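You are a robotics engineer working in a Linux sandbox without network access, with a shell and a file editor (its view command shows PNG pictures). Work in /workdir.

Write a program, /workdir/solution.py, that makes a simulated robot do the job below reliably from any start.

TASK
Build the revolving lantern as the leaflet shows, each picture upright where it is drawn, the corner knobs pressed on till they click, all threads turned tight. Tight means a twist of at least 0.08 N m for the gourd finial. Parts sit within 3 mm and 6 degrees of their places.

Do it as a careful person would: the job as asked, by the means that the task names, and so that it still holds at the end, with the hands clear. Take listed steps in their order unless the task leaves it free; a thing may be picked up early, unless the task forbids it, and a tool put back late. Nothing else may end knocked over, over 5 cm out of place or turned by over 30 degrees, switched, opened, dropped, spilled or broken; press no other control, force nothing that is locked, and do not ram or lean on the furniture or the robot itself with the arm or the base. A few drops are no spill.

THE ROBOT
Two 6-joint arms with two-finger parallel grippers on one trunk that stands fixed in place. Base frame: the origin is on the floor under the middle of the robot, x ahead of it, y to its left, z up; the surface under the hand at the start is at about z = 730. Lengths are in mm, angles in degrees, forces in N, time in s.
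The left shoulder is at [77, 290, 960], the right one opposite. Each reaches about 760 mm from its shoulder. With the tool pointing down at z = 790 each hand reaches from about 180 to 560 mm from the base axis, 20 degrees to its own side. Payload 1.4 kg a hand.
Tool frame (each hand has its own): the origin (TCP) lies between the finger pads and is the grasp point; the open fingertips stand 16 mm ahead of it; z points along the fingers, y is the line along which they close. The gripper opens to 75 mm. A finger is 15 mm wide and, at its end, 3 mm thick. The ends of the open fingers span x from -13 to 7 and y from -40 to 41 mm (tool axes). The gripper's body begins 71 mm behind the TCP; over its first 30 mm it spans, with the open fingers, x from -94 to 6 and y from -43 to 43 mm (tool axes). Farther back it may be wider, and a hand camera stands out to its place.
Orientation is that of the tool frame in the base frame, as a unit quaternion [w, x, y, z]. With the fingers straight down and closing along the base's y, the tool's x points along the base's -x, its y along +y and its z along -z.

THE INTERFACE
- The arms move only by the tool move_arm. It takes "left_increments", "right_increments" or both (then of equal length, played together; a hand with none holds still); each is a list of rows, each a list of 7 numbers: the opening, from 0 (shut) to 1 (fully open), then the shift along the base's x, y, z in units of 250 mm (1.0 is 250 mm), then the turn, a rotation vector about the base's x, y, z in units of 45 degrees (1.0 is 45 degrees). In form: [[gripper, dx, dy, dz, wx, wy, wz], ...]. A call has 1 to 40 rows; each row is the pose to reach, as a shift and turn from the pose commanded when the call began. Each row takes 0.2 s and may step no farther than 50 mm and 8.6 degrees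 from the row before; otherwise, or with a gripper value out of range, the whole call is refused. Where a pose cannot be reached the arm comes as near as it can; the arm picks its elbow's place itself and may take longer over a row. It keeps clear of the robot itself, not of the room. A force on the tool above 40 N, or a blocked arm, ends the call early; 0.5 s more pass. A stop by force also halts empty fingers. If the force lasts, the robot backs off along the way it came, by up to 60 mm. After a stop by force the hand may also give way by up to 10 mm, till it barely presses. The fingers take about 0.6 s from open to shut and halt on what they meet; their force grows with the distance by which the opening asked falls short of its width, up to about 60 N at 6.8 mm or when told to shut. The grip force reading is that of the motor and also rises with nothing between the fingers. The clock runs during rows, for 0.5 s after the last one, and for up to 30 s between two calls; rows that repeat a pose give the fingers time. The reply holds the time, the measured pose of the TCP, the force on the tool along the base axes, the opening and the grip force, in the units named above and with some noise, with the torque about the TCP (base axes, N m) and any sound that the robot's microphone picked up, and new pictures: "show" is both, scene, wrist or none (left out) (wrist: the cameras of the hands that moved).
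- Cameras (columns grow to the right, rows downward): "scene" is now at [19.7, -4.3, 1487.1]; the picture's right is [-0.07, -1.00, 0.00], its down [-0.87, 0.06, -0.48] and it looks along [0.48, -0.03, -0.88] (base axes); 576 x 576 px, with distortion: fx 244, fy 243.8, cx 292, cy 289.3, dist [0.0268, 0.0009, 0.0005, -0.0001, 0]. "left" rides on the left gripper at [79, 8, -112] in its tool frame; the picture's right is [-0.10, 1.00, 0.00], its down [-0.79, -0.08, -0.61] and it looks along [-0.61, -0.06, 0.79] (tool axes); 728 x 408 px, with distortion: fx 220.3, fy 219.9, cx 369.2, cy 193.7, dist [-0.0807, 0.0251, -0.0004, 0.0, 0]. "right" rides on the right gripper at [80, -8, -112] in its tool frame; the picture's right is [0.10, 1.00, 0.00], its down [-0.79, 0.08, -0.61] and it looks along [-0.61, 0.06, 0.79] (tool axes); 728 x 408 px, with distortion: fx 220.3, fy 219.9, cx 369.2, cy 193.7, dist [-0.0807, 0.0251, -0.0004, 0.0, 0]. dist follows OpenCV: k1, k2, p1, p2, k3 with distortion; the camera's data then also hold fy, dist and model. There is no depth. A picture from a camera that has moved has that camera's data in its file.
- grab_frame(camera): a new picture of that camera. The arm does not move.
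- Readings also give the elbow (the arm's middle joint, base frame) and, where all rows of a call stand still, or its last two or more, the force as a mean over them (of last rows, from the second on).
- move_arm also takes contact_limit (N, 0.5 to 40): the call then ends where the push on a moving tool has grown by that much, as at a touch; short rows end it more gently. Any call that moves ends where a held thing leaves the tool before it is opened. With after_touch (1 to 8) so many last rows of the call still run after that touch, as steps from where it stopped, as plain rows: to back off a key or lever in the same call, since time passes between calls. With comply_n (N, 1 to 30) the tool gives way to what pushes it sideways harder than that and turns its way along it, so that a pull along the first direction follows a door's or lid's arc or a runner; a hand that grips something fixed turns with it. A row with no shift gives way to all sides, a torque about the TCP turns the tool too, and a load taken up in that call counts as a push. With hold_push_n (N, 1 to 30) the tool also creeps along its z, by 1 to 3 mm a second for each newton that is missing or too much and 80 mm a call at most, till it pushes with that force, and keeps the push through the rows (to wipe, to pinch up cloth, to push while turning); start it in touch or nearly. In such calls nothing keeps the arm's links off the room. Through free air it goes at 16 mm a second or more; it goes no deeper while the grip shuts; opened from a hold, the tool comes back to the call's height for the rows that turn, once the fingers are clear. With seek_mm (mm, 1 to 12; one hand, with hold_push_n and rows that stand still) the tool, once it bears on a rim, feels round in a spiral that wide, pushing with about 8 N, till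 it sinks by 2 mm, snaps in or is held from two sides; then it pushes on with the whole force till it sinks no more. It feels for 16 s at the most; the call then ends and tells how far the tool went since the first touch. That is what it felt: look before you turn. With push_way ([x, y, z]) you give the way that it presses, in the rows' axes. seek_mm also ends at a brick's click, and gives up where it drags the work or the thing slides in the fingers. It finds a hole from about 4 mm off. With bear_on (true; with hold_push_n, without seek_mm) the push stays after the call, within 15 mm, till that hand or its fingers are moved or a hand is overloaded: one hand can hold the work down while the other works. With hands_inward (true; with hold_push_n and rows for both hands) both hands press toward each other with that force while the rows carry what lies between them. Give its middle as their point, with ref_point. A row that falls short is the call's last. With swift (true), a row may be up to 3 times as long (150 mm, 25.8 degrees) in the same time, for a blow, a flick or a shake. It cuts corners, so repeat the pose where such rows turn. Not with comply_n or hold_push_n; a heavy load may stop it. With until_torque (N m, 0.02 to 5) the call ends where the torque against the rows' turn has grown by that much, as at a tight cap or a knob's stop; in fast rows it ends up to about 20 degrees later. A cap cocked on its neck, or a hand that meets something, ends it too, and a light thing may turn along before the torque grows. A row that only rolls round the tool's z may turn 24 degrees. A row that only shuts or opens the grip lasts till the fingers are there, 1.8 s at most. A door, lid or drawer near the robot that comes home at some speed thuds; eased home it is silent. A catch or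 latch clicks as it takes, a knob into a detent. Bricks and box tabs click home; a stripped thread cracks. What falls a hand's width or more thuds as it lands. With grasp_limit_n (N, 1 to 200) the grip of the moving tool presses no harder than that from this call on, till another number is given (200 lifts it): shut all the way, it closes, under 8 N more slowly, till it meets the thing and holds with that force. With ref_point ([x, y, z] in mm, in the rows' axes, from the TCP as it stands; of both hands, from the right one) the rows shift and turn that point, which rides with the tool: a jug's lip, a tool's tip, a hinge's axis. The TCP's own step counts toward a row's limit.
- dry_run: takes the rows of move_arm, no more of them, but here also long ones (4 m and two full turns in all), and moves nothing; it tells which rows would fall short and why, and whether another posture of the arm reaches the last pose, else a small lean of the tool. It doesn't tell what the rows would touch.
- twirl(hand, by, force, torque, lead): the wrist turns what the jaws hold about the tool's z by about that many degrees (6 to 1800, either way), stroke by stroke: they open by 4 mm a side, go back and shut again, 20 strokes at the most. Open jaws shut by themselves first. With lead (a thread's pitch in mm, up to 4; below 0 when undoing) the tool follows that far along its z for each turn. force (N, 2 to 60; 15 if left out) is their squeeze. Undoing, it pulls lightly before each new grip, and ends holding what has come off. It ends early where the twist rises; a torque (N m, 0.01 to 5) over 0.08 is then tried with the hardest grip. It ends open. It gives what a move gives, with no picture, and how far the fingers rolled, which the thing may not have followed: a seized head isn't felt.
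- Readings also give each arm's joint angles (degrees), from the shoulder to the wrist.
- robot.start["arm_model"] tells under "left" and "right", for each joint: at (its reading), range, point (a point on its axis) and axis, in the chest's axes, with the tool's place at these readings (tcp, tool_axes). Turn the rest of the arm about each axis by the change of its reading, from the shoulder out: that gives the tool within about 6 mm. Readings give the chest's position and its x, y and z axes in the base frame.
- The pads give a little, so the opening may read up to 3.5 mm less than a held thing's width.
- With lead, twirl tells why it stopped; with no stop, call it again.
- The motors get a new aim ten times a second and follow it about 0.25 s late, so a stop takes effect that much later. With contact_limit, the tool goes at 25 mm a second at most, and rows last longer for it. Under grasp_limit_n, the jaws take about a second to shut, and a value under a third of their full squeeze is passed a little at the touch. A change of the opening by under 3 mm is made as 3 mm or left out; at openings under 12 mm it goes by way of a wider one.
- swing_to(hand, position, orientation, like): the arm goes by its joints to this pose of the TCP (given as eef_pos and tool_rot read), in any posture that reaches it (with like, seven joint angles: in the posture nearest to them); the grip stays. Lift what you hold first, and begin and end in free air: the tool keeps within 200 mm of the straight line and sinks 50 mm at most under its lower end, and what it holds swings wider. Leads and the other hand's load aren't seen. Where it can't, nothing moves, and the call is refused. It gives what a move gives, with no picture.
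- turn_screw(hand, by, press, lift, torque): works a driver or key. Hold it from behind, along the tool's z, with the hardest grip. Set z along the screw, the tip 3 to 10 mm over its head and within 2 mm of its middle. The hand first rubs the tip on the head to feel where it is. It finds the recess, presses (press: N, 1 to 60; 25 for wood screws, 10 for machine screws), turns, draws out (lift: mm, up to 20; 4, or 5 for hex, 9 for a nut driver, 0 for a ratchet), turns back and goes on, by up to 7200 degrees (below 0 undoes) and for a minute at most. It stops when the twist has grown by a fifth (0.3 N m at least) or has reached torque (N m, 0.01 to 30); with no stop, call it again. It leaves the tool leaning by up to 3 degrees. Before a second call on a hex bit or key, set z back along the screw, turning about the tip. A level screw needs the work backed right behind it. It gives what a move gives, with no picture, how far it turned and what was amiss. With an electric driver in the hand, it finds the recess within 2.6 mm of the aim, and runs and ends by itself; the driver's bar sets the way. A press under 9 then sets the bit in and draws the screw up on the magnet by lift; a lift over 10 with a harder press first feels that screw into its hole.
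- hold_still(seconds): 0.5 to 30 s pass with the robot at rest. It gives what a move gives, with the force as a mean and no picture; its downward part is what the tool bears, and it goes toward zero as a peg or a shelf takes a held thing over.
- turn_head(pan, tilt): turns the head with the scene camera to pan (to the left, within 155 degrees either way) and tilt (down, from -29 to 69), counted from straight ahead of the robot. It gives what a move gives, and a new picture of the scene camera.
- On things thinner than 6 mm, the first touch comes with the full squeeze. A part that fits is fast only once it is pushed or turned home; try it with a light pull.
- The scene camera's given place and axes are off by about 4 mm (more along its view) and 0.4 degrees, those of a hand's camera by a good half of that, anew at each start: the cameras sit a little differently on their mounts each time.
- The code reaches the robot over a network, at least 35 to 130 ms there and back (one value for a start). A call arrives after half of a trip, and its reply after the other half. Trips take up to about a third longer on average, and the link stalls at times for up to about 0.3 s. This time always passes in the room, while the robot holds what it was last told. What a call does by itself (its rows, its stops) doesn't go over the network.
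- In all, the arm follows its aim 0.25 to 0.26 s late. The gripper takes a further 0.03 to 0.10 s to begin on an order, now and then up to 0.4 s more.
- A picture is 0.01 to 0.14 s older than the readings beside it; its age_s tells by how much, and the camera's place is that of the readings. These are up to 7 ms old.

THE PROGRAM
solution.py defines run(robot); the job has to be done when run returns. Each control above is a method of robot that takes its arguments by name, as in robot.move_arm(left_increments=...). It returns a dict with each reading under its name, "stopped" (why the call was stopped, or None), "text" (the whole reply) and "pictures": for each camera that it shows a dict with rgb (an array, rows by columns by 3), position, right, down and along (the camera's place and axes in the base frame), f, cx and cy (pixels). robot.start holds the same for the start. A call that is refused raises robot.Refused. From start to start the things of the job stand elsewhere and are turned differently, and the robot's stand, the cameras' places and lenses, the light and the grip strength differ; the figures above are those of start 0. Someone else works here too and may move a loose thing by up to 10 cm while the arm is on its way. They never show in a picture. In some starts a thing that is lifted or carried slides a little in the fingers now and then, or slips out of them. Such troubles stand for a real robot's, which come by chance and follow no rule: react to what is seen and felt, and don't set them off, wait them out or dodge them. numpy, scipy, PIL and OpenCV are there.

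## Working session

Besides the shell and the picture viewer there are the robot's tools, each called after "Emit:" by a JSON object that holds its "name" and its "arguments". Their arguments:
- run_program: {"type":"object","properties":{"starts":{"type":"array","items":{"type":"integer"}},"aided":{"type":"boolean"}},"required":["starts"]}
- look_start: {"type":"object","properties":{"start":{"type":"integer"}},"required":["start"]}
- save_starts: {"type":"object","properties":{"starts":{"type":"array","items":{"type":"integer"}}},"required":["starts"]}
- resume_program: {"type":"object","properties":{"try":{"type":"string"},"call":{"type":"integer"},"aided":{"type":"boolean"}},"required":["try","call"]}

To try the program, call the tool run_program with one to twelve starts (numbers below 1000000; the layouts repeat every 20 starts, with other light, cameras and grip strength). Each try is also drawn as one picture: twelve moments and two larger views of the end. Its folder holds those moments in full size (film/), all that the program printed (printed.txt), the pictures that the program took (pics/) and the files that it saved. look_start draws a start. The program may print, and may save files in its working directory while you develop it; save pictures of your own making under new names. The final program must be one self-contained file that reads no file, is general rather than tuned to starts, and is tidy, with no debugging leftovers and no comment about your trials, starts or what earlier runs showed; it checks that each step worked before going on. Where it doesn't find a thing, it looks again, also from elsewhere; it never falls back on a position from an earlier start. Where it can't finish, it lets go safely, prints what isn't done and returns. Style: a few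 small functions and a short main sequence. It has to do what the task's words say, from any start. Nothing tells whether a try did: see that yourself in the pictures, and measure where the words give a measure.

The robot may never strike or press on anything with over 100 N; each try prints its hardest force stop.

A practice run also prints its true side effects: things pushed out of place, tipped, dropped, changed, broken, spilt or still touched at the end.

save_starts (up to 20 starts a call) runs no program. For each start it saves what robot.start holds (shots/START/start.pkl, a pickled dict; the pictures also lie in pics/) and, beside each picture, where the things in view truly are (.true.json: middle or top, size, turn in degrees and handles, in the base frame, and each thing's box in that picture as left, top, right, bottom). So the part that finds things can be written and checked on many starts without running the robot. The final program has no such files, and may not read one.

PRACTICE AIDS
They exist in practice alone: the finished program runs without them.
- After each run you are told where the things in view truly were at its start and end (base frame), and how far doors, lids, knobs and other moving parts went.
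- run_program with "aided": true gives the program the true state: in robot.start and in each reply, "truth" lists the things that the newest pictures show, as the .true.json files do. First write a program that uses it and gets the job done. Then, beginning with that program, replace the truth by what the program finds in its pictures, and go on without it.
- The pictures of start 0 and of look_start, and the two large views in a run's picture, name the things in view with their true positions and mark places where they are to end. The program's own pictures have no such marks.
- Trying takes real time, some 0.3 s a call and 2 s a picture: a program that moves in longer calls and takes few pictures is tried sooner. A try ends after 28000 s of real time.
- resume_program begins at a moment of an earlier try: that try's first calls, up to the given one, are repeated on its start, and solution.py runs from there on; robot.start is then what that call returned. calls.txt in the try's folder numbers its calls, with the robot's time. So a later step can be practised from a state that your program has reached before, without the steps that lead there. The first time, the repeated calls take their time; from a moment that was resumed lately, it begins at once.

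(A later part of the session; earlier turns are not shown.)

```bash
cd /workdir/dev; ls; wc -l src/*; cat build.sh; cat src/d_arm.py
```

```text
build.sh
calib.pkl
calib1.0.pkl
calib1.6.pkl
calib2.2.pkl
cam.py
cat.py
cmp.py
devhook.py
ed.py
fake.py
fits.pkl
fits.py
ida.sh
idt.py
idv.py
jobs.py
kin.py
lg.sh
lib0.py
meas.py
mont.py
mv.py
plot.py
reach.py
resume.sh
sm.sh
src
src_old1
src_old2
src_old3
src_old4
src_old5
src_old6
st.py
state.sh
t1.py
t10.py
t11.py
t12.py
t13.py
t14.py
t15.py
t16.py
t17.py
t18.py
t19.py
t2.py
t20.py
t21.py
t22.py
t23.py
t24.py
t25.py
t26.py
t27.py
t28.py
t29.py
t3.py
t30.py
t31.py
t32.py
t33.py
t34.py
t35.py
t36.py
t37.py
t38.py
t39.py
t4.py
t40.py
t41.py
t42.py
t43.py
t44.py
t45.py
t46.py
t47.py
t48.py
t49.py
t5.py
t50.py
t51.py
t52.py
t53.py
t54.py
t55.py
t56.py
t57.py
t58.py
t59.py
t6.py
t7.py
t8.py
t9.py
tb.py
te.py
tf.py
tg.py
tp.py
tr.py
viz.py
x1.py
x10.py
x11.py
x12.py
x13.py
x2.py
x3.py
x4.py
x5.py
x6.py
x7.py
x8.py
x9.py
xlib.py
xsurvey.py
xtruth.py
  112 src/a_geom.py
  347 src/b_see.py
   52 src/c_parts.py
  375 src/d_arm.py
  134 src/e_hand.py
  196 src/f_bench.py
  289 src/g_steps.py
  175 src/h_main.py
 1680 total
#!/bin/bash
# build.sh parts-glob "main.py ..." [watchdog seconds]
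cd /workdir/dev; { cat src/$1*.py; [ -n "$2" ] && cat $2; echo; echo "WATCH = ${3:-900}"; cat devhook.py; } > ../solution.py; python3 -m py_compile ../solution.py


# ---------------------------------------------------------------- the arms

JOINTS = [0, 1, 3, 4, 5, 6]
DOWN = pose(turn=(0, 180, 0))
OPENING = 75.
PINCH = (2, 0, 9)
BACKLASH = np.array([.18, .08, .05, .03, .1, .06])
FRICTION = np.array([.37, 1.35, .7, .5, .72, .6])
STIFFNESS = np.array([80, 80, 80, 10, 10, 10])
HOME = np.array([0, 24.4, 81, 74.5, 89.4, 0])

# What an arm learns from pictures: its joints' offsets, its camera's shift and turn on the mount, the passing play of the
# joints, the shift of the whole arm, the lantern's place and yaw, the shift and turn of a part in the fingers, and its tilt.
OFFSET, MOUNT, PLAY, SHIFT, SITE, SLIP, TILT = (slice(*ends) for ends in itertools.pairwise((0, 6, 12, 18, 21, 24, 30, 32)))
SIGMAS = np.array([.4, .4, .5, 2.4, 1.4, 2.6, 2, 2, 2, .2, .2, .2, .1, .15, .15, .22, .14, .12, 1.8, 1.8, 2.2, *np.ones(9), .3, .35])


class Trouble(Exception):
    """A step that did not work."""


class Lost(Trouble):
    """The lantern is not where it was."""


class Arm:
    """One arm. Its joints' true angles differ from the readings by offsets that are learnt from pictures."""

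    def __init__(self, robot, side):
        self.robot, self.side = robot, side
        model, chest = robot.start['arm_model'][side], np.array(robot.start['chest position'])
        self.zero, self.limits = np.array(model['at'])[JOINTS], np.array(model['range'], float)[JOINTS]
        self.limits += (3, -3)
        self.limits[2, 0] = 22
        self.pivots, self.axes = np.array(model['point'])[JOINTS] + chest, unit(np.array(model['axis'])[JOINTS])
        self.rest = pose(model['tcp'] + chest)
        self.rest[:3, :3] = Rotation.from_matrix(np.transpose(model['tool_axes'])).as_matrix()
        self.camera, self.cast = Picture(robot.start['pictures'][side]), colour_cast(robot.start['pictures'][side])
        self.mount = inv(self.rest) @ self.camera.eye
        self.read, self.sent, self.slack = self.zero.copy(), self.zero.copy(), np.zeros(6)
        self.lead, self.ways = np.array([-FRICTION, FRICTION]), np.ones(6)
        self.opening = self.width = min(robot.start[side + '_gripper_width'], OPENING)
        self.reply, self.load, self.caught, self.stale, self.mate = robot.start, [], False, False, None
        self.home_slopes, self.sighted = self.chain(HOME)[1][:3], self.zero
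        self.errors, self.spread = np.zeros(len(SIGMAS)), np.diag(SIGMAS ** 2)
        self.errors[SHIFT], self.errors[TILT] = (1, 0, -6), (.2 * np.sign(self.pivots[0, 1]), -.7)

    def links(self, angles):
        """The tool's pose at these angles, a point on each joint's axis, and the axes."""
        frame, pivots, axes = np.eye(4), np.zeros((6, 3)), np.zeros((6, 3))
        for j, change in enumerate(angles - self.zero):
            pivots[j], axes[j] = carry(frame, self.pivots[j]), frame[:3, :3] @ self.axes[j]
            swing = pose(turn=self.axes[j] * change)
            swing[:3, 3] = self.pivots[j] - swing[:3, :3] @ self.pivots[j]
            frame = frame @ swing
        return frame @ self.rest, pivots, axes

    def chain(self, angles):
        """The tool's pose at these angles, and how it moves for each degree of each joint."""
        frame, pivots, axes = self.links(angles)
        return frame, np.c_[np.radians(np.cross(axes, frame[:3, 3] - pivots)), axes].T

    def truly(self, angles, errors=None):
        """Like chain, but where the tool truly is at these readings, which are about right at the home pose."""
        errors = self.errors if errors is None else errors
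        frame, slopes = self.chain(angles + errors[OFFSET] + errors[PLAY] - self.slack)
        frame = pose(self.pivots[0], (*errors[TILT], 0)) @ pose(-self.pivots[0]) @ frame
        frame[:3, 3] += errors[SHIFT] - self.home_slopes @ errors[OFFSET]
        return frame, slopes

    def tool(self, errors=None):
        return self.truly(self.read, errors)[0]

    def lens(self, errors=None):
        """The camera's pose in the tool's frame."""
        shift, turn = (self.errors if errors is None else errors)[MOUNT].reshape(2, 3)
        return pose(shift) @ self.mount @ pose(turn=turn)

    def eye(self, errors=None):
        return self.tool(errors) @ self.lens(errors)

    def heading(self, point):
        """The direction from the shoulder to a point."""
        return np.degrees(np.arctan2(*(point[:2] - self.pivots[0, :2])[::-1]))

    def solve(self, goal, angles=None):
        """The readings at which the tool truly is at goal, leaning where it must, and its miss in mm and degrees."""
        if angles is None:
            heading = self.heading(goal[:3, 3])
            roll = wrap(heading - yaw_of(goal @ pose(turn=(0, 180, 0))))
            angles = np.array([heading * self.axes[0, 2], 30, 80, 50, 90, np.clip(roll, -110, 110) * self.axes[0, 2]])
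        weights, (low, high) = np.array([1, 1, 1, .7, .7, .7]), self.limits.T
        for _ in range(20):
            frame, slopes = self.truly(angles)
            miss = np.r_[goal[:3, 3] - frame[:3, 3], turn_of(goal @ inv(frame))]
            slopes, free = slopes * weights[:, None], np.ones(6, bool)
            for _ in range(3):
                step = np.linalg.solve(slopes.T @ slopes * np.outer(free, free) + .01 * np.eye(6),
                                       slopes.T @ (miss * weights) * free)
                stuck = (angles <= low) & (step < 0) | (angles >= high) & (step > 0)
                if not stuck.any():
                    break
                free &= ~stuck
            if np.abs(step).max() < .004:
                break
            angles = np.clip(angles + step * min(1, 25 / np.abs(step).max()), low, high)
        return angles, norm(miss)

    def series(self, goals, angles=None):
        """The readings for poses that are taken in turn."""
        return [angles := self.solve(goal, angles)[0] for goal in goals]

    def note(self, reply):
        """Takes in a reply; the TCP's reading refines the rounded joint angles."""
        angles = np.array(reply[self.side + '_joint angles'])[JOINTS]
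        frame, slopes = self.chain(angles)
        slopes = slopes[:3]
        miss = reply[self.side + '_eef_pos'] - frame[:3, 3]
        angles = angles + slopes.T @ np.linalg.solve(slopes @ slopes.T + 6 * np.eye(3), miss)
        self.slack = np.clip(self.slack + angles - self.read, -BACKLASH, BACKLASH)
        self.read, self.reply, self.width = angles, reply, reply[self.side + '_gripper_width']
        self.caught |= 'snap' in reply['text']

    def send(self, path, still=3, **options):
        """Plays a list of commanded joint angles, a row each."""
        if self.stale:
            self.rebase()
        path = [np.clip(angles, *(self.limits + (-2.5, 2.5)).T) for angles in path]
        rows, last = [], self.sent
        for angles in path:
            before, after = self.chain(last)[0], self.chain(angles)[0]
            count = int(max(norm(after[:3, 3] - before[:3, 3]) / 42, norm(turn_of(after @ inv(before))) / 7.5)) + 1
            rows += list(np.linspace(last, angles, count + 1)[1:])
            last = angles
        rows += [last] * still
        while rows:
            start, steps = self.chain(self.sent)[0], []
            while rows and len(steps) < 40 and (not steps or norm(steps[-1][4:]) < 3.3):
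                self.sent = rows.pop(0)
                frame = self.chain(self.sent)[0]
                steps.append([float(self.opening / OPENING), *((frame[:3, 3] - start[:3, 3]) / 250).tolist(),
                              *(turn_of(frame @ inv(start)) / 45).tolist()])
            self.note(self.robot.move_arm(**{self.side + '_increments': steps}, **options))
            hitch = self.reply['stopped'] or 'out of reach' in self.reply['text'] and 'out of reach'
            if hitch:
                for arm in (self, self.mate):
                    arm.note(self.reply)
                    arm.sent, arm.stale = arm.read, True
                raise Trouble(f'{self.side} arm stopped: {hitch}')

    def reaches(self, stops):
        """Asks the robot whether the arm keeps clear of its trunk through these joint readings."""
        start, rows, turn = self.chain(self.sent)[0], [], np.zeros(3)
        for angles in (*np.linspace(self.read, stops[0], 7)[1:], *stops[1:]):
            frame = self.chain(angles + (0, 2, 1, -.5, 0, 0))[0]
            short = turn_of(frame @ inv(start))
            turn = min(short, short - 360 * unit(short), key=lambda way: norm(way - turn))
            rows.append([.5, *((frame[:3, 3] - start[:3, 3]) / 250).tolist(), *(turn / 45).tolist()])
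        text = self.robot.dry_run(**{self.side + '_increments': rows})['text']
        return 'short' not in text or 'other arm' in text

    def follow(self, path, free=True, still=3, **options):
        """Leads the joints' readings along path, each pushed just far enough ahead to beat its friction."""
        path = np.array([self.read, *path])
        moves = np.diff(path, axis=0)
        ways = np.zeros_like(moves)
        for i in range(len(moves)):
            ahead = path[min(i + 3, len(moves))] - path[i]
            ways[i] = np.where(np.abs(ahead) > .03, np.sign(ahead), ways[i - 1])
        leads = self.lead.mean(0) + ways * (self.lead[1] - self.lead[0]) / 2
        slack = functools.reduce(lambda slack, move: np.clip(slack + move, -BACKLASH, BACKLASH), moves, self.slack)
        self.send(path[1:] + leads, still, **options)
        self.slack = slack
        if free:
            moved = (self.read - path[max(0, len(path) - 6)]) * ways[-1] > .12
            short = (path[-1] - self.read) * ways[-1] > .06
            change = np.clip(path[-1] - self.read, -1, 1) * np.where(moved, .4, short * .8)
            self.lead[0] += change * np.where(ways[-1] < 0, 1, .15)
            self.lead[1] += change * np.where(ways[-1] > 0, 1, .15)

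    def line(self, goal, step):
        """Joint readings along the straight line from where the tool is to goal."""
        start, angles, path = self.tool(), self.read, []
        shift, turn = goal[:3, 3] - start[:3, 3], turn_of(goal @ inv(start))
        count = int(max(norm(shift), norm(turn) * 5) / step) + 1
        for share in np.arange(1, count + 1) / count:
            frame = pose(turn=turn * share) @ start
            frame[:3, 3] = start[:3, 3] + shift * share
            angles, miss = self.solve(frame, angles)
            path.append(angles)
        if miss > 15:
            raise Trouble(f'{self.side} arm cannot reach {goal[:3, 3].round()}')
        return path

    def move(self, goal, step=15., **options):
        """Goes straight to goal, slowing down at the end."""
        path = self.line(goal, step)
        last = path[-2] if len(path) > 1 else self.read
        self.follow(path[:-1] + [last + (path[-1] - last) * share for share in (.5, .8, 1)], **options)

    def balls(self, angles):
        """The middles of four balls that hold the elbow, the forearm and the wrist."""
        pivots = self.links(angles)[1]
        return np.array([pivots[2], pivots[2:4].mean(0), pivots[3], pivots[4]])

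    def gap(self, angles, cloud, width, load=()):
        """How far the arm and its load keep from the points of cloud, the robot's stand and the trays."""
        tool, bodies = self.truly(angles)[0], [*hand(width), (HOUSING, at()), *load]
        own = np.vstack([carry(tool @ frame, piece.corners) for shape, frame in bodies[2:] for piece in shape.pieces])
        skin = np.vstack([own, carry(tool, HOUSING.cloud[::5]), carry(tool, PALM.cloud[::15])])
        gaps = [own[:, 2].min() - TRAY] + [piece.gap(skin).min() for piece in STAND.pieces]
        gaps += [norm(cloud - ball).min() - norm(BALL[0]) for ball in self.balls(angles)]
        cloud = cloud[norm(cloud - tool[:3, 3]) < 260]
        if len(cloud):
            gaps += [piece.gap(carry(inv(tool @ frame), cloud)).min() for shape, frame in bodies for piece in shape.pieces]
        return min(gaps)

    def route(self, stops):
        """Joint readings for each row of a way through stops, eased at each."""
        path = []
        for start, end in zip(stops, stops[1:]):
            before, after = self.chain(start)[0], self.chain(end)[0]
            rows = max(np.abs((end - start) / (5, 5, 6, 7, 7, 7.5)).max(), norm(turn_of(after @ inv(before))) / 7,
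                       norm(after[:3, 3] - before[:3, 3]) / 38)
            if rows > .02:
                speeds = np.minimum(np.arange(1., rows + 3.5), 3)
                speeds = np.minimum(speeds, speeds[::-1])
                path += [start + (end - start) * share for share in np.cumsum(speeds) / speeds.sum()]
        return path or [stops[-1]]

    def raised(self, angles, height):
        frame = self.truly(angles)[0]
        return angles if frame[2, 3] > height else self.solve(at(z=height - frame[2, 3]) @ frame, angles)[0]

    def swing(self, end, cloud):
        """Goes by the joints, as high as it takes to clear the points of cloud."""
        def gaps(path):
            return [self.gap(angles, cloud, max(self.width, self.opening), self.load) for angles in path]

        wanted, best = min(22, min(gaps([self.read, end])) - 1), None
        low = min(self.chain(angles)[0][2, 3] for angles in (self.read, end))
        for height in np.r_[0, np.arange(low + 40, 1130, 35)]:
            path = self.route([self.read, self.raised(self.read, height), self.raised(end, height), end])
            fine = np.vstack([np.linspace(a, b, 3)[1:] for a, b in zip([self.read, *path], path)])
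            least = min(gaps(fine))
            if best is None or least > best[0]:
                best = least, path
            if least >= wanted:
                break
        log('swing', self.side, round(wanted), round(best[0]), round(height), len(best[1]))
        if best[0] < min(wanted, 5):
            raise Trouble(f'{self.side} arm finds no free way')
        self.follow(best[1])

    def stoop(self, goal, point, axis=(0, 0, 1), rise=28., free=True):
        """Brings a point of the tool straight along axis until the tool is at goal.

        On the way the tool turns a little about that point, so that every joint is under way and none sticks.
        """
        end = self.solve(goal, self.read)[0]
        slopes = self.truly(end)[1]
        turns = np.array(list(itertools.product(np.arange(-2, 2.1, .5), repeat=3)))
        twists = np.c_[np.radians(np.cross(goal[:3, :3] @ point, turns)) - rise * np.array(axis), turns]
        moves = np.linalg.solve(slopes.T @ slopes + .002 * np.eye(6), slopes.T @ twists.T).T
        merits = np.abs(moves).min(1).clip(max=1.1) - .06 * norm(turns) + .3 * (moves * self.ways > 0).all(1)
        move = moves[merits.argmax()]
        self.ways = np.sign(move)
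        path = end + self.ways * BACKLASH - self.slack - np.linspace(1, 0, int(rise / 4) + 1)[:, None] * move
        back = np.array(self.route([self.read, path[0]])) + np.where(path[0] > self.read, self.lead[1], self.lead[0])
        self.send([*back, *(path + np.where(move > 0, self.lead[1], self.lead[0]))])
        self.slack = self.ways * BACKLASH
        log('   stoop', move, path[-1] - self.read, self.lead[(move > 0).astype(int), range(6)], end)
        if free:
            short = (path[-1] - self.read).clip(-1.5, 1.5)
            self.lead[(move > 0).astype(int), range(6)] += .9 * short - .55 * short.clip(-.35, .35)

    def settle(self, goal, within=2.2):
        """Stoops along the fingers until their pinch is where goal has it."""
        lead = self.lead.copy()
        for _ in range(4):
            self.stoop(goal, PINCH, -goal[:3, 2])
            log('settle', carry(self.tool(), PINCH) - carry(goal, PINCH))
            if norm(carry(goal, PINCH) - carry(self.tool(), PINCH)) < within:
                return
        self.lead = lead

    def loaded(self, angles, force, point=(0, 0, 0)):
        """The angles to ask for, so that the joints' springs bear down on a point of the tool with a force."""
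        frame, slopes = self.truly(angles)
        levers = slopes[2] + np.radians(np.cross(slopes[3:].T, frame[:3, :3] @ point))[:, 2]
        return angles - force * np.degrees(np.degrees(levers) / 1000 / STIFFNESS)

    def press(self, point, forces, **options):
        self.send([self.loaded(self.read, force, point) for force in forces], **options)

    def rebase(self):
        """Makes the commanded pose a known one again, after the robot has changed it by itself."""
        frame = self.chain(self.read)[0]
        with contextlib.suppress(self.robot.Refused):
            reply = self.robot.swing_to(hand=self.side, position=frame[:3, 3].tolist(), like=np.insert(self.read, 2, 0).tolist(),
                                        orientation=np.roll(Rotation.from_matrix(frame[:3, :3]).as_quat(), 1).tolist())
            self.sent, self.stale = self.read, False
            self.note(reply)

    def grip(self, width, **options):
        """Moves the fingers, with the arm's joints eased so that they stay where they are."""
        self.opening = width
        self.send([self.read + self.lead.mean(0)], still=6, **options)
        return self.width

    def site(self, errors=None):
        """The lantern's frame, on the deck of its base."""
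        x, y, yaw = (self.errors if errors is None else errors)[SITE]
        return at(x, y, DECK, yaw)

    def bodies(self):
        """The shapes of the hand and its load, with their frames in the tool's."""
        return [*hand(self.width), (HOUSING, at()), *self.load]

    def cloud(self, angles):
        tool = self.truly(angles)[0]
        return np.vstack([carry(tool @ frame, shape.cloud[::3]) for shape, frame in self.bodies()]
                         + [ball + BALL for ball in self.balls(angles)])

    def forget(self, unknowns, values, sigmas):
        self.errors[unknowns], self.spread[unknowns], self.spread[:, unknowns] = values, 0, 0
        self.spread[unknowns, unknowns] = np.diag(np.square(sigmas))

    def expect(self, site, shift, turn):
        self.forget(SITE, (*site[:2, 3], yaw_of(site)), (shift, shift, turn))

    @contextlib.contextmanager
    def unlearning(self):
        """Afterwards the arm keeps only where it saw the lantern."""
        errors, spread = self.errors.copy(), self.spread.copy()
        try:
            yield
        finally:
            site, self.errors, self.spread = self.site(), errors, spread
            self.expect(site, 4, 2)

    def photo(self):
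        """A new picture. What was known of the joints' play fades as far as they have moved since the last."""
        keep = np.ones(len(SIGMAS))
        keep[PLAY], self.sighted = .8 * np.exp(-np.abs(self.read - self.sighted).max() / 15), self.read
        self.errors, self.spread = keep * self.errors, np.outer(keep, keep) * self.spread + np.diag((1 - keep ** 2) * SIGMAS ** 2)
        return Picture(self.robot.grab_frame(camera=self.side)['pictures'][self.side], self.cast)

    def learn(self, picture, shape, place, covers, unknowns, *doubts):
        """Learns from a shape whose frame in the camera's is place(errors). Tells whether it was seen.

        Some unknowns may have changed by the first of the doubts; a further one is taken if it fits clearly better.
        The covers, which may hide it, are given in the camera's frame.
        """
        best = None, None, .32
        for doubt in doubts:
            spread = self.spread.copy()
            spread[unknowns, unknowns] += np.diag(np.square(doubt))
            found = find(picture, shape, lambda x: place(self.errors + x), spread, covers)
            merit = found[2] - (unknowns == SLIP) * max(found[0] @ np.linalg.solve(spread, found[0]) - 10, 0) / 25
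            log('learn', self.side, 'slip' if unknowns == SLIP else 'site', round(found[2], 2), (self.errors + found[0])[unknowns], round(merit, 2), (self.errors + found[0])[:9])
            best = (*found[:2], merit) if merit > best[2] + .1 else best
            if best[2] > .8:
                break
        if best[0] is not None:
            self.errors, self.spread = self.errors + best[0], best[1]
        return best[0] is not None

    def sight(self, picture, shape, covers=(), drift=0.):
        """Learns from a picture of the lantern, which may have drifted by some mm. Tells whether it was seen."""
        covers = seen_from(inv(self.lens()), [*covers, *hand(self.width)])
        return self.learn(picture, shape, lambda errors: inv(self.eye(errors)) @ self.site(errors), covers, SITE,
                          (drift, drift, drift / 2))
```

```bash
cd /workdir/dev; cat src/e_hand.py
```

```text
# ---------------------------------------------------------------- kinds of parts, and how to grip them

@dataclasses.dataclass(eq=False)
class Kind:
    """How a kind of part is handled; heights are in its own frame."""
    name: str
    shape: Shape
    tint: object                # what shows at its middle
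    period: float               # it is gripped and set alike after this turn about z
    pinch: float                # height of the grip
    width: float                # what the jaws then hold
    opening: float
    squeeze: float
    pitches: tuple              # how far the fingers may lean from the vertical, the best first
    depth: float                # how far it goes down into its seat
    lean: float = .3            # how crooked it may stand
    holder: Shape = Shape([])
    shifts: tuple = ((0, 0),)   # places of the grip, ahead and up, the best first
    aside: float = 0.           # how far from its side it is looked at
    front: Shape = None         # what the camera sees of it in the hand, if not all
    skirt: float = 0.           # how far it reaches down past the part of it that enters
    proud: float = 0.           # how far it stays above its seat until it is pressed or turned home
    threaded: bool = False      # whether it catches at the first touch of its seat
    cants: tuple = (0,)         # how far the fingers may lean sideways to reach it
    relief: float = 1.          # how far a picture may correct its height
    traced: bool = False        # whether its edges help to find the lantern afterwards


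def panel(picture, tint):
    return Kind(picture + ' panel', PANELS[tint], tint, 180, 113, 3, 28, 30, (37, 44, 30, 50, 57, 23), 126, 3., RACK,
                ((0, 0), (12, 0), (-20, 0)), aside=60, front=STILE, cants=(0, 7, -7, 14, -14), traced=True)


# In the order in which they are told apart best.
KINDS = {kind.name: kind for kind in (
    Kind('roof', ROOF, red, 90, 17, 16.5, 36, 50, (0, 15, 30, 40), 22, traced=True),
    panel('moon', blue), panel('star', red), panel('lotus', green),
    Kind('post', POST, yellow, 90, 108, 18, 40, 40, (20, 30, 10, 0, 40), 12, 1., POST_HOLDER, ((0, 0), (0, 15)), traced=True),
    panel('carp', gold),
    Kind('wheel', WHEEL, gold, 15, 16, 14, 32, 20, (0, 15, 30), 12, shifts=((-1, 0),)),
    Kind('drum', DRUM, yellow, 15, 61, 14, 32, 20, (0, 15, 30, 45), 23, shifts=((-1.5, 0),), skirt=53),
    Kind('spindle', SPINDLE, yellow, 15, 78, 12, 36, 30, (20, 10, 30, 0, 40, -10), 12, 1., SPINDLE_HOLDER),
    Kind('candle', CANDLE, pale, 15, 23, 38, 58, 22, (0, 15, -15, 30, -25), 12),
    Kind('finial', FINIAL, gold, 15, 13, 24.5, 44, 20, (0, 10, -10), 8, shifts=((-2, 0),), proud=6, threaded=True, relief=2.5),
    Kind('knob', KNOB, gold, 15, 12, 18, 38, 40, (0, 10, 20, 30, 40, -10), 14, proud=2.5, relief=1.6))}


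@dataclasses.dataclass(eq=False)
class Part:
    kind: Kind
    frame: np.ndarray           # where it stands, or stood before it was taken
    arm: Arm = None             # the arm that is to take it
    taken: np.ndarray = None    # its frame in the tool's as it was gripped
    held: np.ndarray = None     # the same now, while it is in the hand
    twists: tuple = ()          # the torques with which it was turned so far

    @property
    def free(self):
        """Whether it is neither in the hand nor caught on the lantern."""
        return self.held is None and not self.arm.caught


@dataclasses.dataclass
class Plan:
    """A way to move a part: its frame and its seat as turned for the grip, and the tool's poses in the part's frame."""
    effort: float
    frame: np.ndarray
    seat: np.ndarray
    look: np.ndarray
    pick: np.ndarray
    grip: np.ndarray


def aim(point, yaw, pitch=0., back=0., cant=0.):
    """The tool's pose with the fingertips' pinch on a point or back from it, pitched towards yaw and canted sideways."""
    return at(*point, yaw) @ pose(turn=(cant, 0, 0)) @ pose(turn=(0, -pitch, 0)) @ DOWN @ at(z=-back) @ at(*-np.array(PINCH))


def effort(arm, goals, cloud, width, strict):
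    """How awkward it is for the arm to take these poses in turn."""
    total, angles = 0, None
    for goal in goals:
        angles, miss = arm.solve(goal, angles)
        room = np.minimum(angles - arm.limits[:, 0], arm.limits[:, 1] - angles)
        total += strict * miss + (np.maximum(10 - room, 0) ** 2).sum() / 10 + abs(angles[5]) / 60
        total += max(angles[2] - 134, 0) ** 2 / 4 + max(55 - angles[2], 0) ** 2 / 30
        if miss > 15:
            return total + 1000
        total += max(12 - arm.gap(angles, cloud, width), 0) ** 2
    return total


def picks(arm, kind, frame, point, pitch, cloud):
    """The effort, the pose to look from and the pose to grip in, for more and more canted grips until one is easy."""
    for cant in kind.cants:
        pick = aim(point, 0, pitch, cant=cant)
        take = effort(arm, [frame @ pick, at(z=25) @ frame @ pick], cloud, kind.opening, 15)
        for side in {kind.aside, -kind.aside} if take < 1000 else ():
            look = pick @ at(0, side, -70)
            yield take + 3 * abs(cant) + effort(arm, [frame @ look], cloud, kind.opening, 3) / 2, look, pick
        if take < 30:
            return


def plans(arm, part, seat, cloud):
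    """Ways to grip a part and to set it into a seat of the lantern, the easiest first."""
    kind, found, yaws = part.kind, [], np.arange(0, 360, max(part.kind.period, 30))
    rises = kind.depth + kind.skirt + 30, max(20 - kind.pinch, 0)
    for (rank, pitch), (place, (along, up)) in itertools.product(enumerate(kind.pitches), enumerate(kind.shifts)):
        if len(found) > 8 and min(plan.effort for plan in found) < 3 * (rank + place):
            continue
        point = along, 0, kind.pinch + up
        grip = aim(point, 0, pitch)
        sets = [effort(arm, [arm.site() @ seat @ at(z=rise, yaw=yaw) @ grip for rise in rises], cloud, kind.width + 12, 80)
                for yaw in yaws]
        for frame in (part.frame @ at(yaw=yaw) for yaw in yaws if min(sets) < 1000):
            for cost, look, pick in sorted(picks(arm, kind, frame, point, pitch, cloud), key=lambda entry: entry[0])[:1]:
                found.append(Plan(cost + min(sets) + 3 * (rank + place), frame, seat @ at(yaw=yaws[np.argmin(sets)]), look, pick, grip))
    return sorted(found, key=lambda plan: plan.effort)


def locate(arm, picture, shape, frame, sigmas, covers=(), pivot=0.):
    """Refines a shape's frame from a picture, all in the tool's frame. Returns it and the share of edges found."""
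    back = inv(arm.lens())

    def moved(x):
        return frame @ at(z=pivot) @ pose(x[:3], x[3:]) @ at(z=-pivot)

    covers = seen_from(back, [*covers, *hand(arm.width)])
    x, _, share = find(picture, shape, lambda x: back @ moved(x), np.diag(np.square(sigmas)), covers)
    log('locate', round(share, 2), x)
    return moved(x), share
```

```bash
cd /workdir/dev; cat src/g_steps.py
```

```text
# ---------------------------------------------------------------- taking and setting a part

FIRM, SLID = np.array([1, .6, 1, .3, 1, .3]), np.array([2, 0, 5, 0, 5, 0])


def spot(bench, arm, part, shape, shift, turn, least):
    """Looks at a part that stands before the open hand, and notes where it is."""
    kind, back = part.kind, inv(arm.tool())
    covers = [(STAND, back)] + [(other.kind.shape, back @ other.frame) for other in bench.loose
                                if other is not part and norm(other.frame[:3, 3] - part.frame[:3, 3]) < 160]
    sigmas = *shift, kind.relief, kind.lean, kind.lean if kind.period < 180 else .2, turn if kind.period > 15 else .01
    seen, share = locate(arm, arm.photo(), shape, back @ part.frame, sigmas, covers)
    if share < least:
        raise Trouble(f'the {kind.name} is not where it was')
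    part.frame = arm.tool() @ seen


def approach(bench, arm, part, seat, skip):
    """Brings the open hand before the part and looks at it closely. Returns the plan for it."""
    kind = part.kind
    for shift, turn in ((9, 20 if kind.period == 90 and kind.holder.solids else 4), (4, 4), (4, 4)):
        usable = (plan for plan in plans(arm, part, seat, bench.things(arm, part))[:12]
                  if arm.reaches(arm.series([plan.frame @ plan.look, plan.frame @ plan.pick]))
                  and arm.reaches(arm.series([arm.site() @ plan.seat @ at(z=rise) @ plan.grip for rise in (kind.depth + 30, 0)])))
        choice = list(itertools.islice(usable, skip + 1))
        if not choice:
            raise Trouble(f'the {kind.name} is out of reach')
        plan, arm.opening = choice[-1], kind.opening
        log('plan', round(plan.effort), 'pitch', round(np.degrees(np.arccos(-plan.grip[2, 2]))), plan.grip[:3, 3], 'yaws', round(yaw_of(plan.frame)), round(yaw_of(plan.seat)), arm.solve(plan.frame @ plan.pick)[0], 'cant', round(norm(turn_of(inv(plan.grip) @ plan.pick))))
        bench.swing(arm, arm.solve(plan.frame @ plan.look)[0])
        part.frame = plan.frame
        spot(bench, arm, part, kind.shape + kind.holder, (shift, shift), turn, .45)
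        change = inv(plan.frame) @ part.frame
        if norm(change[:3, 3]) < 12 and (kind.period == 15 or abs(yaw_of(change)) < 6):
            return plan
    raise Trouble(f'the {kind.name} does not stand still')


def holds(arm, kind, slack=0.):
    return max(kind.width - 2.9, 1.2) < arm.width < kind.width + 1.5 + slack


def regard(bench, arm, part, near=True):
    """Looks at the part in the hand, which may have slid, and if near, at the lantern, also by the lookout.

    Tells whether the part was seen from two sides.
    """
    kind, picture, other, back = part.kind, arm.photo(), bench.lookout, inv(arm.lens())
    if not holds(arm, kind):
        raise Trouble(f'the {kind.name} is not in the hand as it should be')

    def slid(errors):
        return back @ part.taken @ at(z=kind.pinch) @ pose(*errors[SLIP].reshape(2, 3)) @ at(z=-kind.pinch)

    def note():
        part.held = arm.lens() @ slid(arm.errors)
        arm.load = [(kind.shape, part.held)]

    arm.forget(SLIP, 0, FIRM)
    covers = seen_from(back, hand(arm.width)) + [(bench.lantern, inv(arm.eye()) @ arm.site())]
    if arm.learn(picture, kind.front or kind.shape, slid, covers, SLIP, 0 * FIRM, SLID) or not arm.load:
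        note()
    found, twice = near and arm.sight(picture, bench.lantern, arm.load, drift=.7), False
    if near and other:
        picture = other.photo()
        if other.sight(picture, bench.lantern, seen_from(bench.relay(arm), arm.bodies()), drift=.7):
            lantern = inv(other.eye()) @ other.site()
            covers = seen_from(inv(other.lens()), hand(other.width) + seen_from(bench.relay(arm), arm.bodies()[:-1]))
            found = True
            twice = arm.learn(picture, kind.shape, lambda errors: lantern @ inv(arm.site(errors)) @ arm.eye(errors) @ slid(errors),
                              covers + [(bench.lantern, lantern)], SLIP, FIRM * (1, 0, 1, 0, .7, 0), .7 * SLID)
    if twice:
        note()
        part.taken = part.held
    if near and not found:
        raise Lost('the lantern is not where it was')
    return twice


def take(bench, arm, part, plan):
    """Looks at the part once more from just above, grips it and lifts it off its place."""
    kind, grip = part.kind, plan.grip
    arm.settle(part.frame @ plan.pick @ at(z=-np.clip(kind.shape.cloud[:, 2].max() - kind.pinch + 10, 14, 36)), 5)
    spot(bench, arm, part, kind.front or kind.shape + kind.holder, (.5, 2) if kind.front else (3.5, 3.5), 1, .2 if kind.front else .35)
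    goal = part.frame @ plan.pick
    arm.settle(goal)
    width = arm.grip(0, grasp_limit_n=kind.squeeze)
    log('gripped', kind.name, width, arm.reply[arm.side + '_gripper_force'], (inv(goal) @ arm.tool())[:3, 3])
    if not holds(arm, kind, norm(turn_of(inv(grip) @ plan.pick)) / 2):
        raise Trouble(f'the fingers missed the {kind.name}')
    held = inv(arm.tool()) @ part.frame
    if kind.period > 15:
        held = at(*PINCH) @ pose(turn=turn_of(inv(held @ grip)) * (1, 0, 1)) @ at(*-np.array(PINCH)) @ held
    part.held = part.taken = at(y=-carry(held, carry(grip, PINCH))[1]) @ held
    arm.move(at(z=25) @ goal, 6)
    regard(bench, arm, part, near=False)


def insert(bench, arm, part, seat, skip):
    """Sets the held part into its seat, as far as it goes without force.

    It is lowered only a little past the rim at first. If it rests there, it is looked at, lifted and aimed afresh.
    """
    kind, bias, rests = part.kind, np.zeros(3), 0
    tip, top = (0, 0, kind.skirt), kind.depth

    def goal(height, aside=(0, 0)):
        return at(*np.r_[aside, height] - bias) @ arm.site() @ seat @ inv(part.held)

    def place():
        return carry(arm.tool() @ part.held, tip) + bias - carry(arm.site() @ seat, tip)

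    def lower(height, aside, afresh, free=False):
        if afresh:
            arm.stoop(goal(height, aside), carry(part.held, tip), free=free)
        else:
            arm.move(goal(height, aside), 6, free=False)
        log('lower', np.r_[aside, height], 'lag', place() - (*aside, height), turn_of(arm.tool() @ part.held @ inv(arm.site() @ seat)), arm.reply[arm.side + '_ft_force'])
        return place() - (*aside, height)

    over, hover = kind.depth + kind.skirt + 30, kind.depth + 7
    bench.post_lookout(arm, [goal(over), goal(hover), goal(0)], skip)
    bench.swing(arm, arm.solve(goal(over))[0])
    regard(bench, arm, part)
    log('over', place())
    if kind.skirt:
        arm.move(goal(kind.depth + 30), 8)
    for _ in range(3):
        lag = lower(hover, (0, 0), True, True)
        regard(bench, arm, part)
        log('hover', place())
        if norm(lag) < 3 and norm(place()[:2]) < 4:
            break
    for turn in range(14):
        aside = carry(at(yaw=137.5 * turn), (.8 * np.sqrt(max(turn - 1, 0)), 0, 0))[:2] * (top == kind.depth and not arm.caught)
        for stage, height in enumerate(np.unique(np.maximum(top - np.array([6, 13, 999]), kind.proud - 3))[::-1]):
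            afresh, arm.caught = not (stage or arm.caught), arm.caught or kind.threaded
            if lower(height, aside, afresh)[2] > 3.2:
                break
            if stage and height > 50:
                regard(bench, arm, part)
                log('entered', place())
                if norm(place()[:2]) > 3.5:
                    break
        twice = regard(bench, arm, part)
        log('END', twice, place(), turn_of(arm.tool() @ part.held @ inv(arm.site() @ seat)))
        off, height = norm(place()[:2]), place()[2]
        if height < kind.proud + 5 and off < (2.5 if kind.threaded else 5):
            return
        log('STUCK')
        top = height - 5 if height < kind.depth - 25 and off < 4 and turn % 3 < 2 else kind.depth
        if arm.caught or top < kind.depth:
            continue
        if height < kind.depth - 5:
            arm.move(goal(hover), 6)
        else:
            sight = carry(arm.tool() @ part.held, tip) - arm.eye()[:3, 3]
            rests += 1
            bias = (bias + sight / sight[2] * np.clip(kind.depth - height, -3, 3) / min(rests, 2)) * (not twice)
    raise Trouble(f'the {kind.name} does not go into its seat')


def withdraw(arm, opening, rise=60.):
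    """Opens the fingers and draws them off upward."""
    arm.load = []
    arm.grip(max(opening, arm.opening))
    if arm.tool()[2, 3] < 980:
        arm.move(at(z=rise) @ arm.tool(), 8)


def let_go(arm, part):
    arm.follow([arm.read], free=False)
    withdraw(arm, part.kind.width + 12, 30)
    part.held = None


def put_back(bench, arm, part):
    """Returns the held part to the place it came from."""
    goal = part.frame @ inv(part.held)
    bench.swing(arm, arm.solve(at(z=30) @ goal)[0])
    arm.stoop(at(z=-2) @ goal, part.held[:3, 3], free=False)
    let_go(arm, part)


def press_home(bench, arm, part, seat):
    """Presses the held knob down, harder each time, until it clicks."""
    if arm.caught:
        return
    arm.grip(0, grasp_limit_n=60)
    for force in (11, 15, 19, 23, 27, 31):
        with contextlib.suppress(Trouble):
            arm.press(part.held[:3, 3], (force - 5, force - 2, force))
        log('press', force, (inv(arm.site() @ seat) @ arm.tool() @ part.held)[:3, 3], arm.reply[arm.side + '_ft_force'])
        if arm.caught:
            break
    arm.press(part.held[:3, 3], (force * .5, 0))
    if not arm.caught:
        raise Trouble('the knob did not click')


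def screw_home(bench, arm, part, seat):
    """Turns the finial down, stroke by stroke, until the twist stays well over what is asked."""
    kind, rise, square = part.kind, part.kind.proud, inv(aim((-2, 0, part.kind.pinch), 0))

    def roll():
        return wrap(yaw_of(arm.tool() @ DOWN) - arm.heading(arm.site()[:3, 3]))

    def goal(turn=0.):
        return at(*(arm.site() @ seat)[:3, 3], yaw_of(arm.tool() @ part.held) + turn) @ at(z=rise) @ inv(part.held)

    def swivel(turn, force=0.):
        path = arm.series([goal(share) for share in np.linspace(0, turn, int(abs(turn) / 6) + 2)[1:]], arm.read)
        arm.follow([arm.loaded(angles, force) for angles in path], free=not force, still=2)

    def stiff(twists, margin):
        return sum(twist > np.median(part.twists) + margin for twist in twists) if len(part.twists) > 9 else 0

    def stroke():
        for _ in range(12):
            if roll() < -80:
                break
            swivel(max(-15 if stiff(part.twists[-2:], .07) else -60, -92 - roll()), 3 if len(part.twists) > 2 else 5)
            part.twists += (arm.reply[arm.side + '_ft_torque'][2],)
            log('twist', round(roll()), part.twists[-1], arm.width, (inv(arm.site() @ seat) @ arm.tool() @ part.held)[:3, 3], arm.reply[arm.side + '_ft_force'])
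            if stiff(part.twists[-5:], .095) >= 3 and (rise < 3 or len(part.twists) > 40):
                return True

    def look(shift):
        picture = arm.photo()
        expected = inv(arm.tool()) @ goal() @ part.held
        arm.sight(picture, bench.lantern, [(kind.shape, expected)], drift=shift)
        seen, share = locate(arm, picture, kind.shape, inv(arm.tool()) @ goal() @ part.held, (.4, .4, 1.5, .1, .1, .01))
        log('finial', (inv(arm.site() @ seat) @ arm.tool() @ seen)[2, 3].round(1), seen[:3, 3] - part.held[:3, 3])
        return np.clip((inv(arm.site() @ seat) @ arm.tool() @ seen)[2, 3], 0, kind.proud), seen

    bench.park(arm)
    gripped = part.held is not None
    for _ in range(20):
        if gripped and stroke():
            return
        part.held = square
        if gripped:
            arm.follow([arm.read], free=False)
            arm.grip(kind.width + 14)
            swivel(90 - roll())
        else:
            bench.swing(arm, arm.solve(at(z=45) @ goal(90 - roll()))[0])
            rise, seen = look(4)
            arm.settle(goal())
        rise, seen = look(2)
        if norm((seen - square)[:2, 3]) > 1.5 or abs((seen - square)[2, 3]) > 3:
            arm.stoop(goal(), PINCH, rise=16)
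        gripped = abs(arm.grip(0, grasp_limit_n=22) - kind.width) < 3
        if not gripped:
            arm.caught = arm.width > 9
            raise Trouble('the fingers missed the finial on its stud')
    raise Trouble('the finial does not get tight')


def seated(bench, arm, part, seat):
    """Looks with both hands whether the part that was let go stands in its seat."""
    misses, shape = [], part.kind.shape
    arm.move(arm.tool() @ at(z=-50))
    for viewer in filter(None, (bench.lookout, arm)):
        picture = viewer.photo()
        covers = [] if viewer is arm else seen_from(bench.relay(arm), arm.bodies())
        viewer.sight(picture, bench.lantern, covers + [(shape, inv(viewer.tool()) @ viewer.site() @ seat)], drift=1)
        site = inv(viewer.tool()) @ viewer.site()
        seen, share = locate(viewer, picture, shape, site @ seat, (1, 1, 3, 1, 1, 1), covers + [(bench.lantern, site)])
        miss = inv(site @ seat) @ seen
        log('inspect', viewer.side, part.kind.name, round(share, 2), miss[:3, 3], turn_of(miss))
        if share > .45:
            misses.append(max(miss[2, 3], norm(turn_of(miss)[:2])))
    return bool(misses) and np.mean(misses) < 4.5


def release(bench, arm, part, seat):
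    """Lets the part go and checks it; if it has not settled in its seat, grips it again."""
    tool, held = arm.tool(), part.held
    let_go(arm, part)
    if not part.kind.proud and not seated(bench, arm, part, seat):
        arm.grip(part.kind.opening)
        arm.move(tool @ at(z=-28))
        arm.settle(tool)
        arm.grip(0, grasp_limit_n=part.kind.squeeze)
        part.held, arm.load = held, [(part.kind.shape, held)]
        raise Trouble(f'the {part.kind.name} has not settled in its seat')
```

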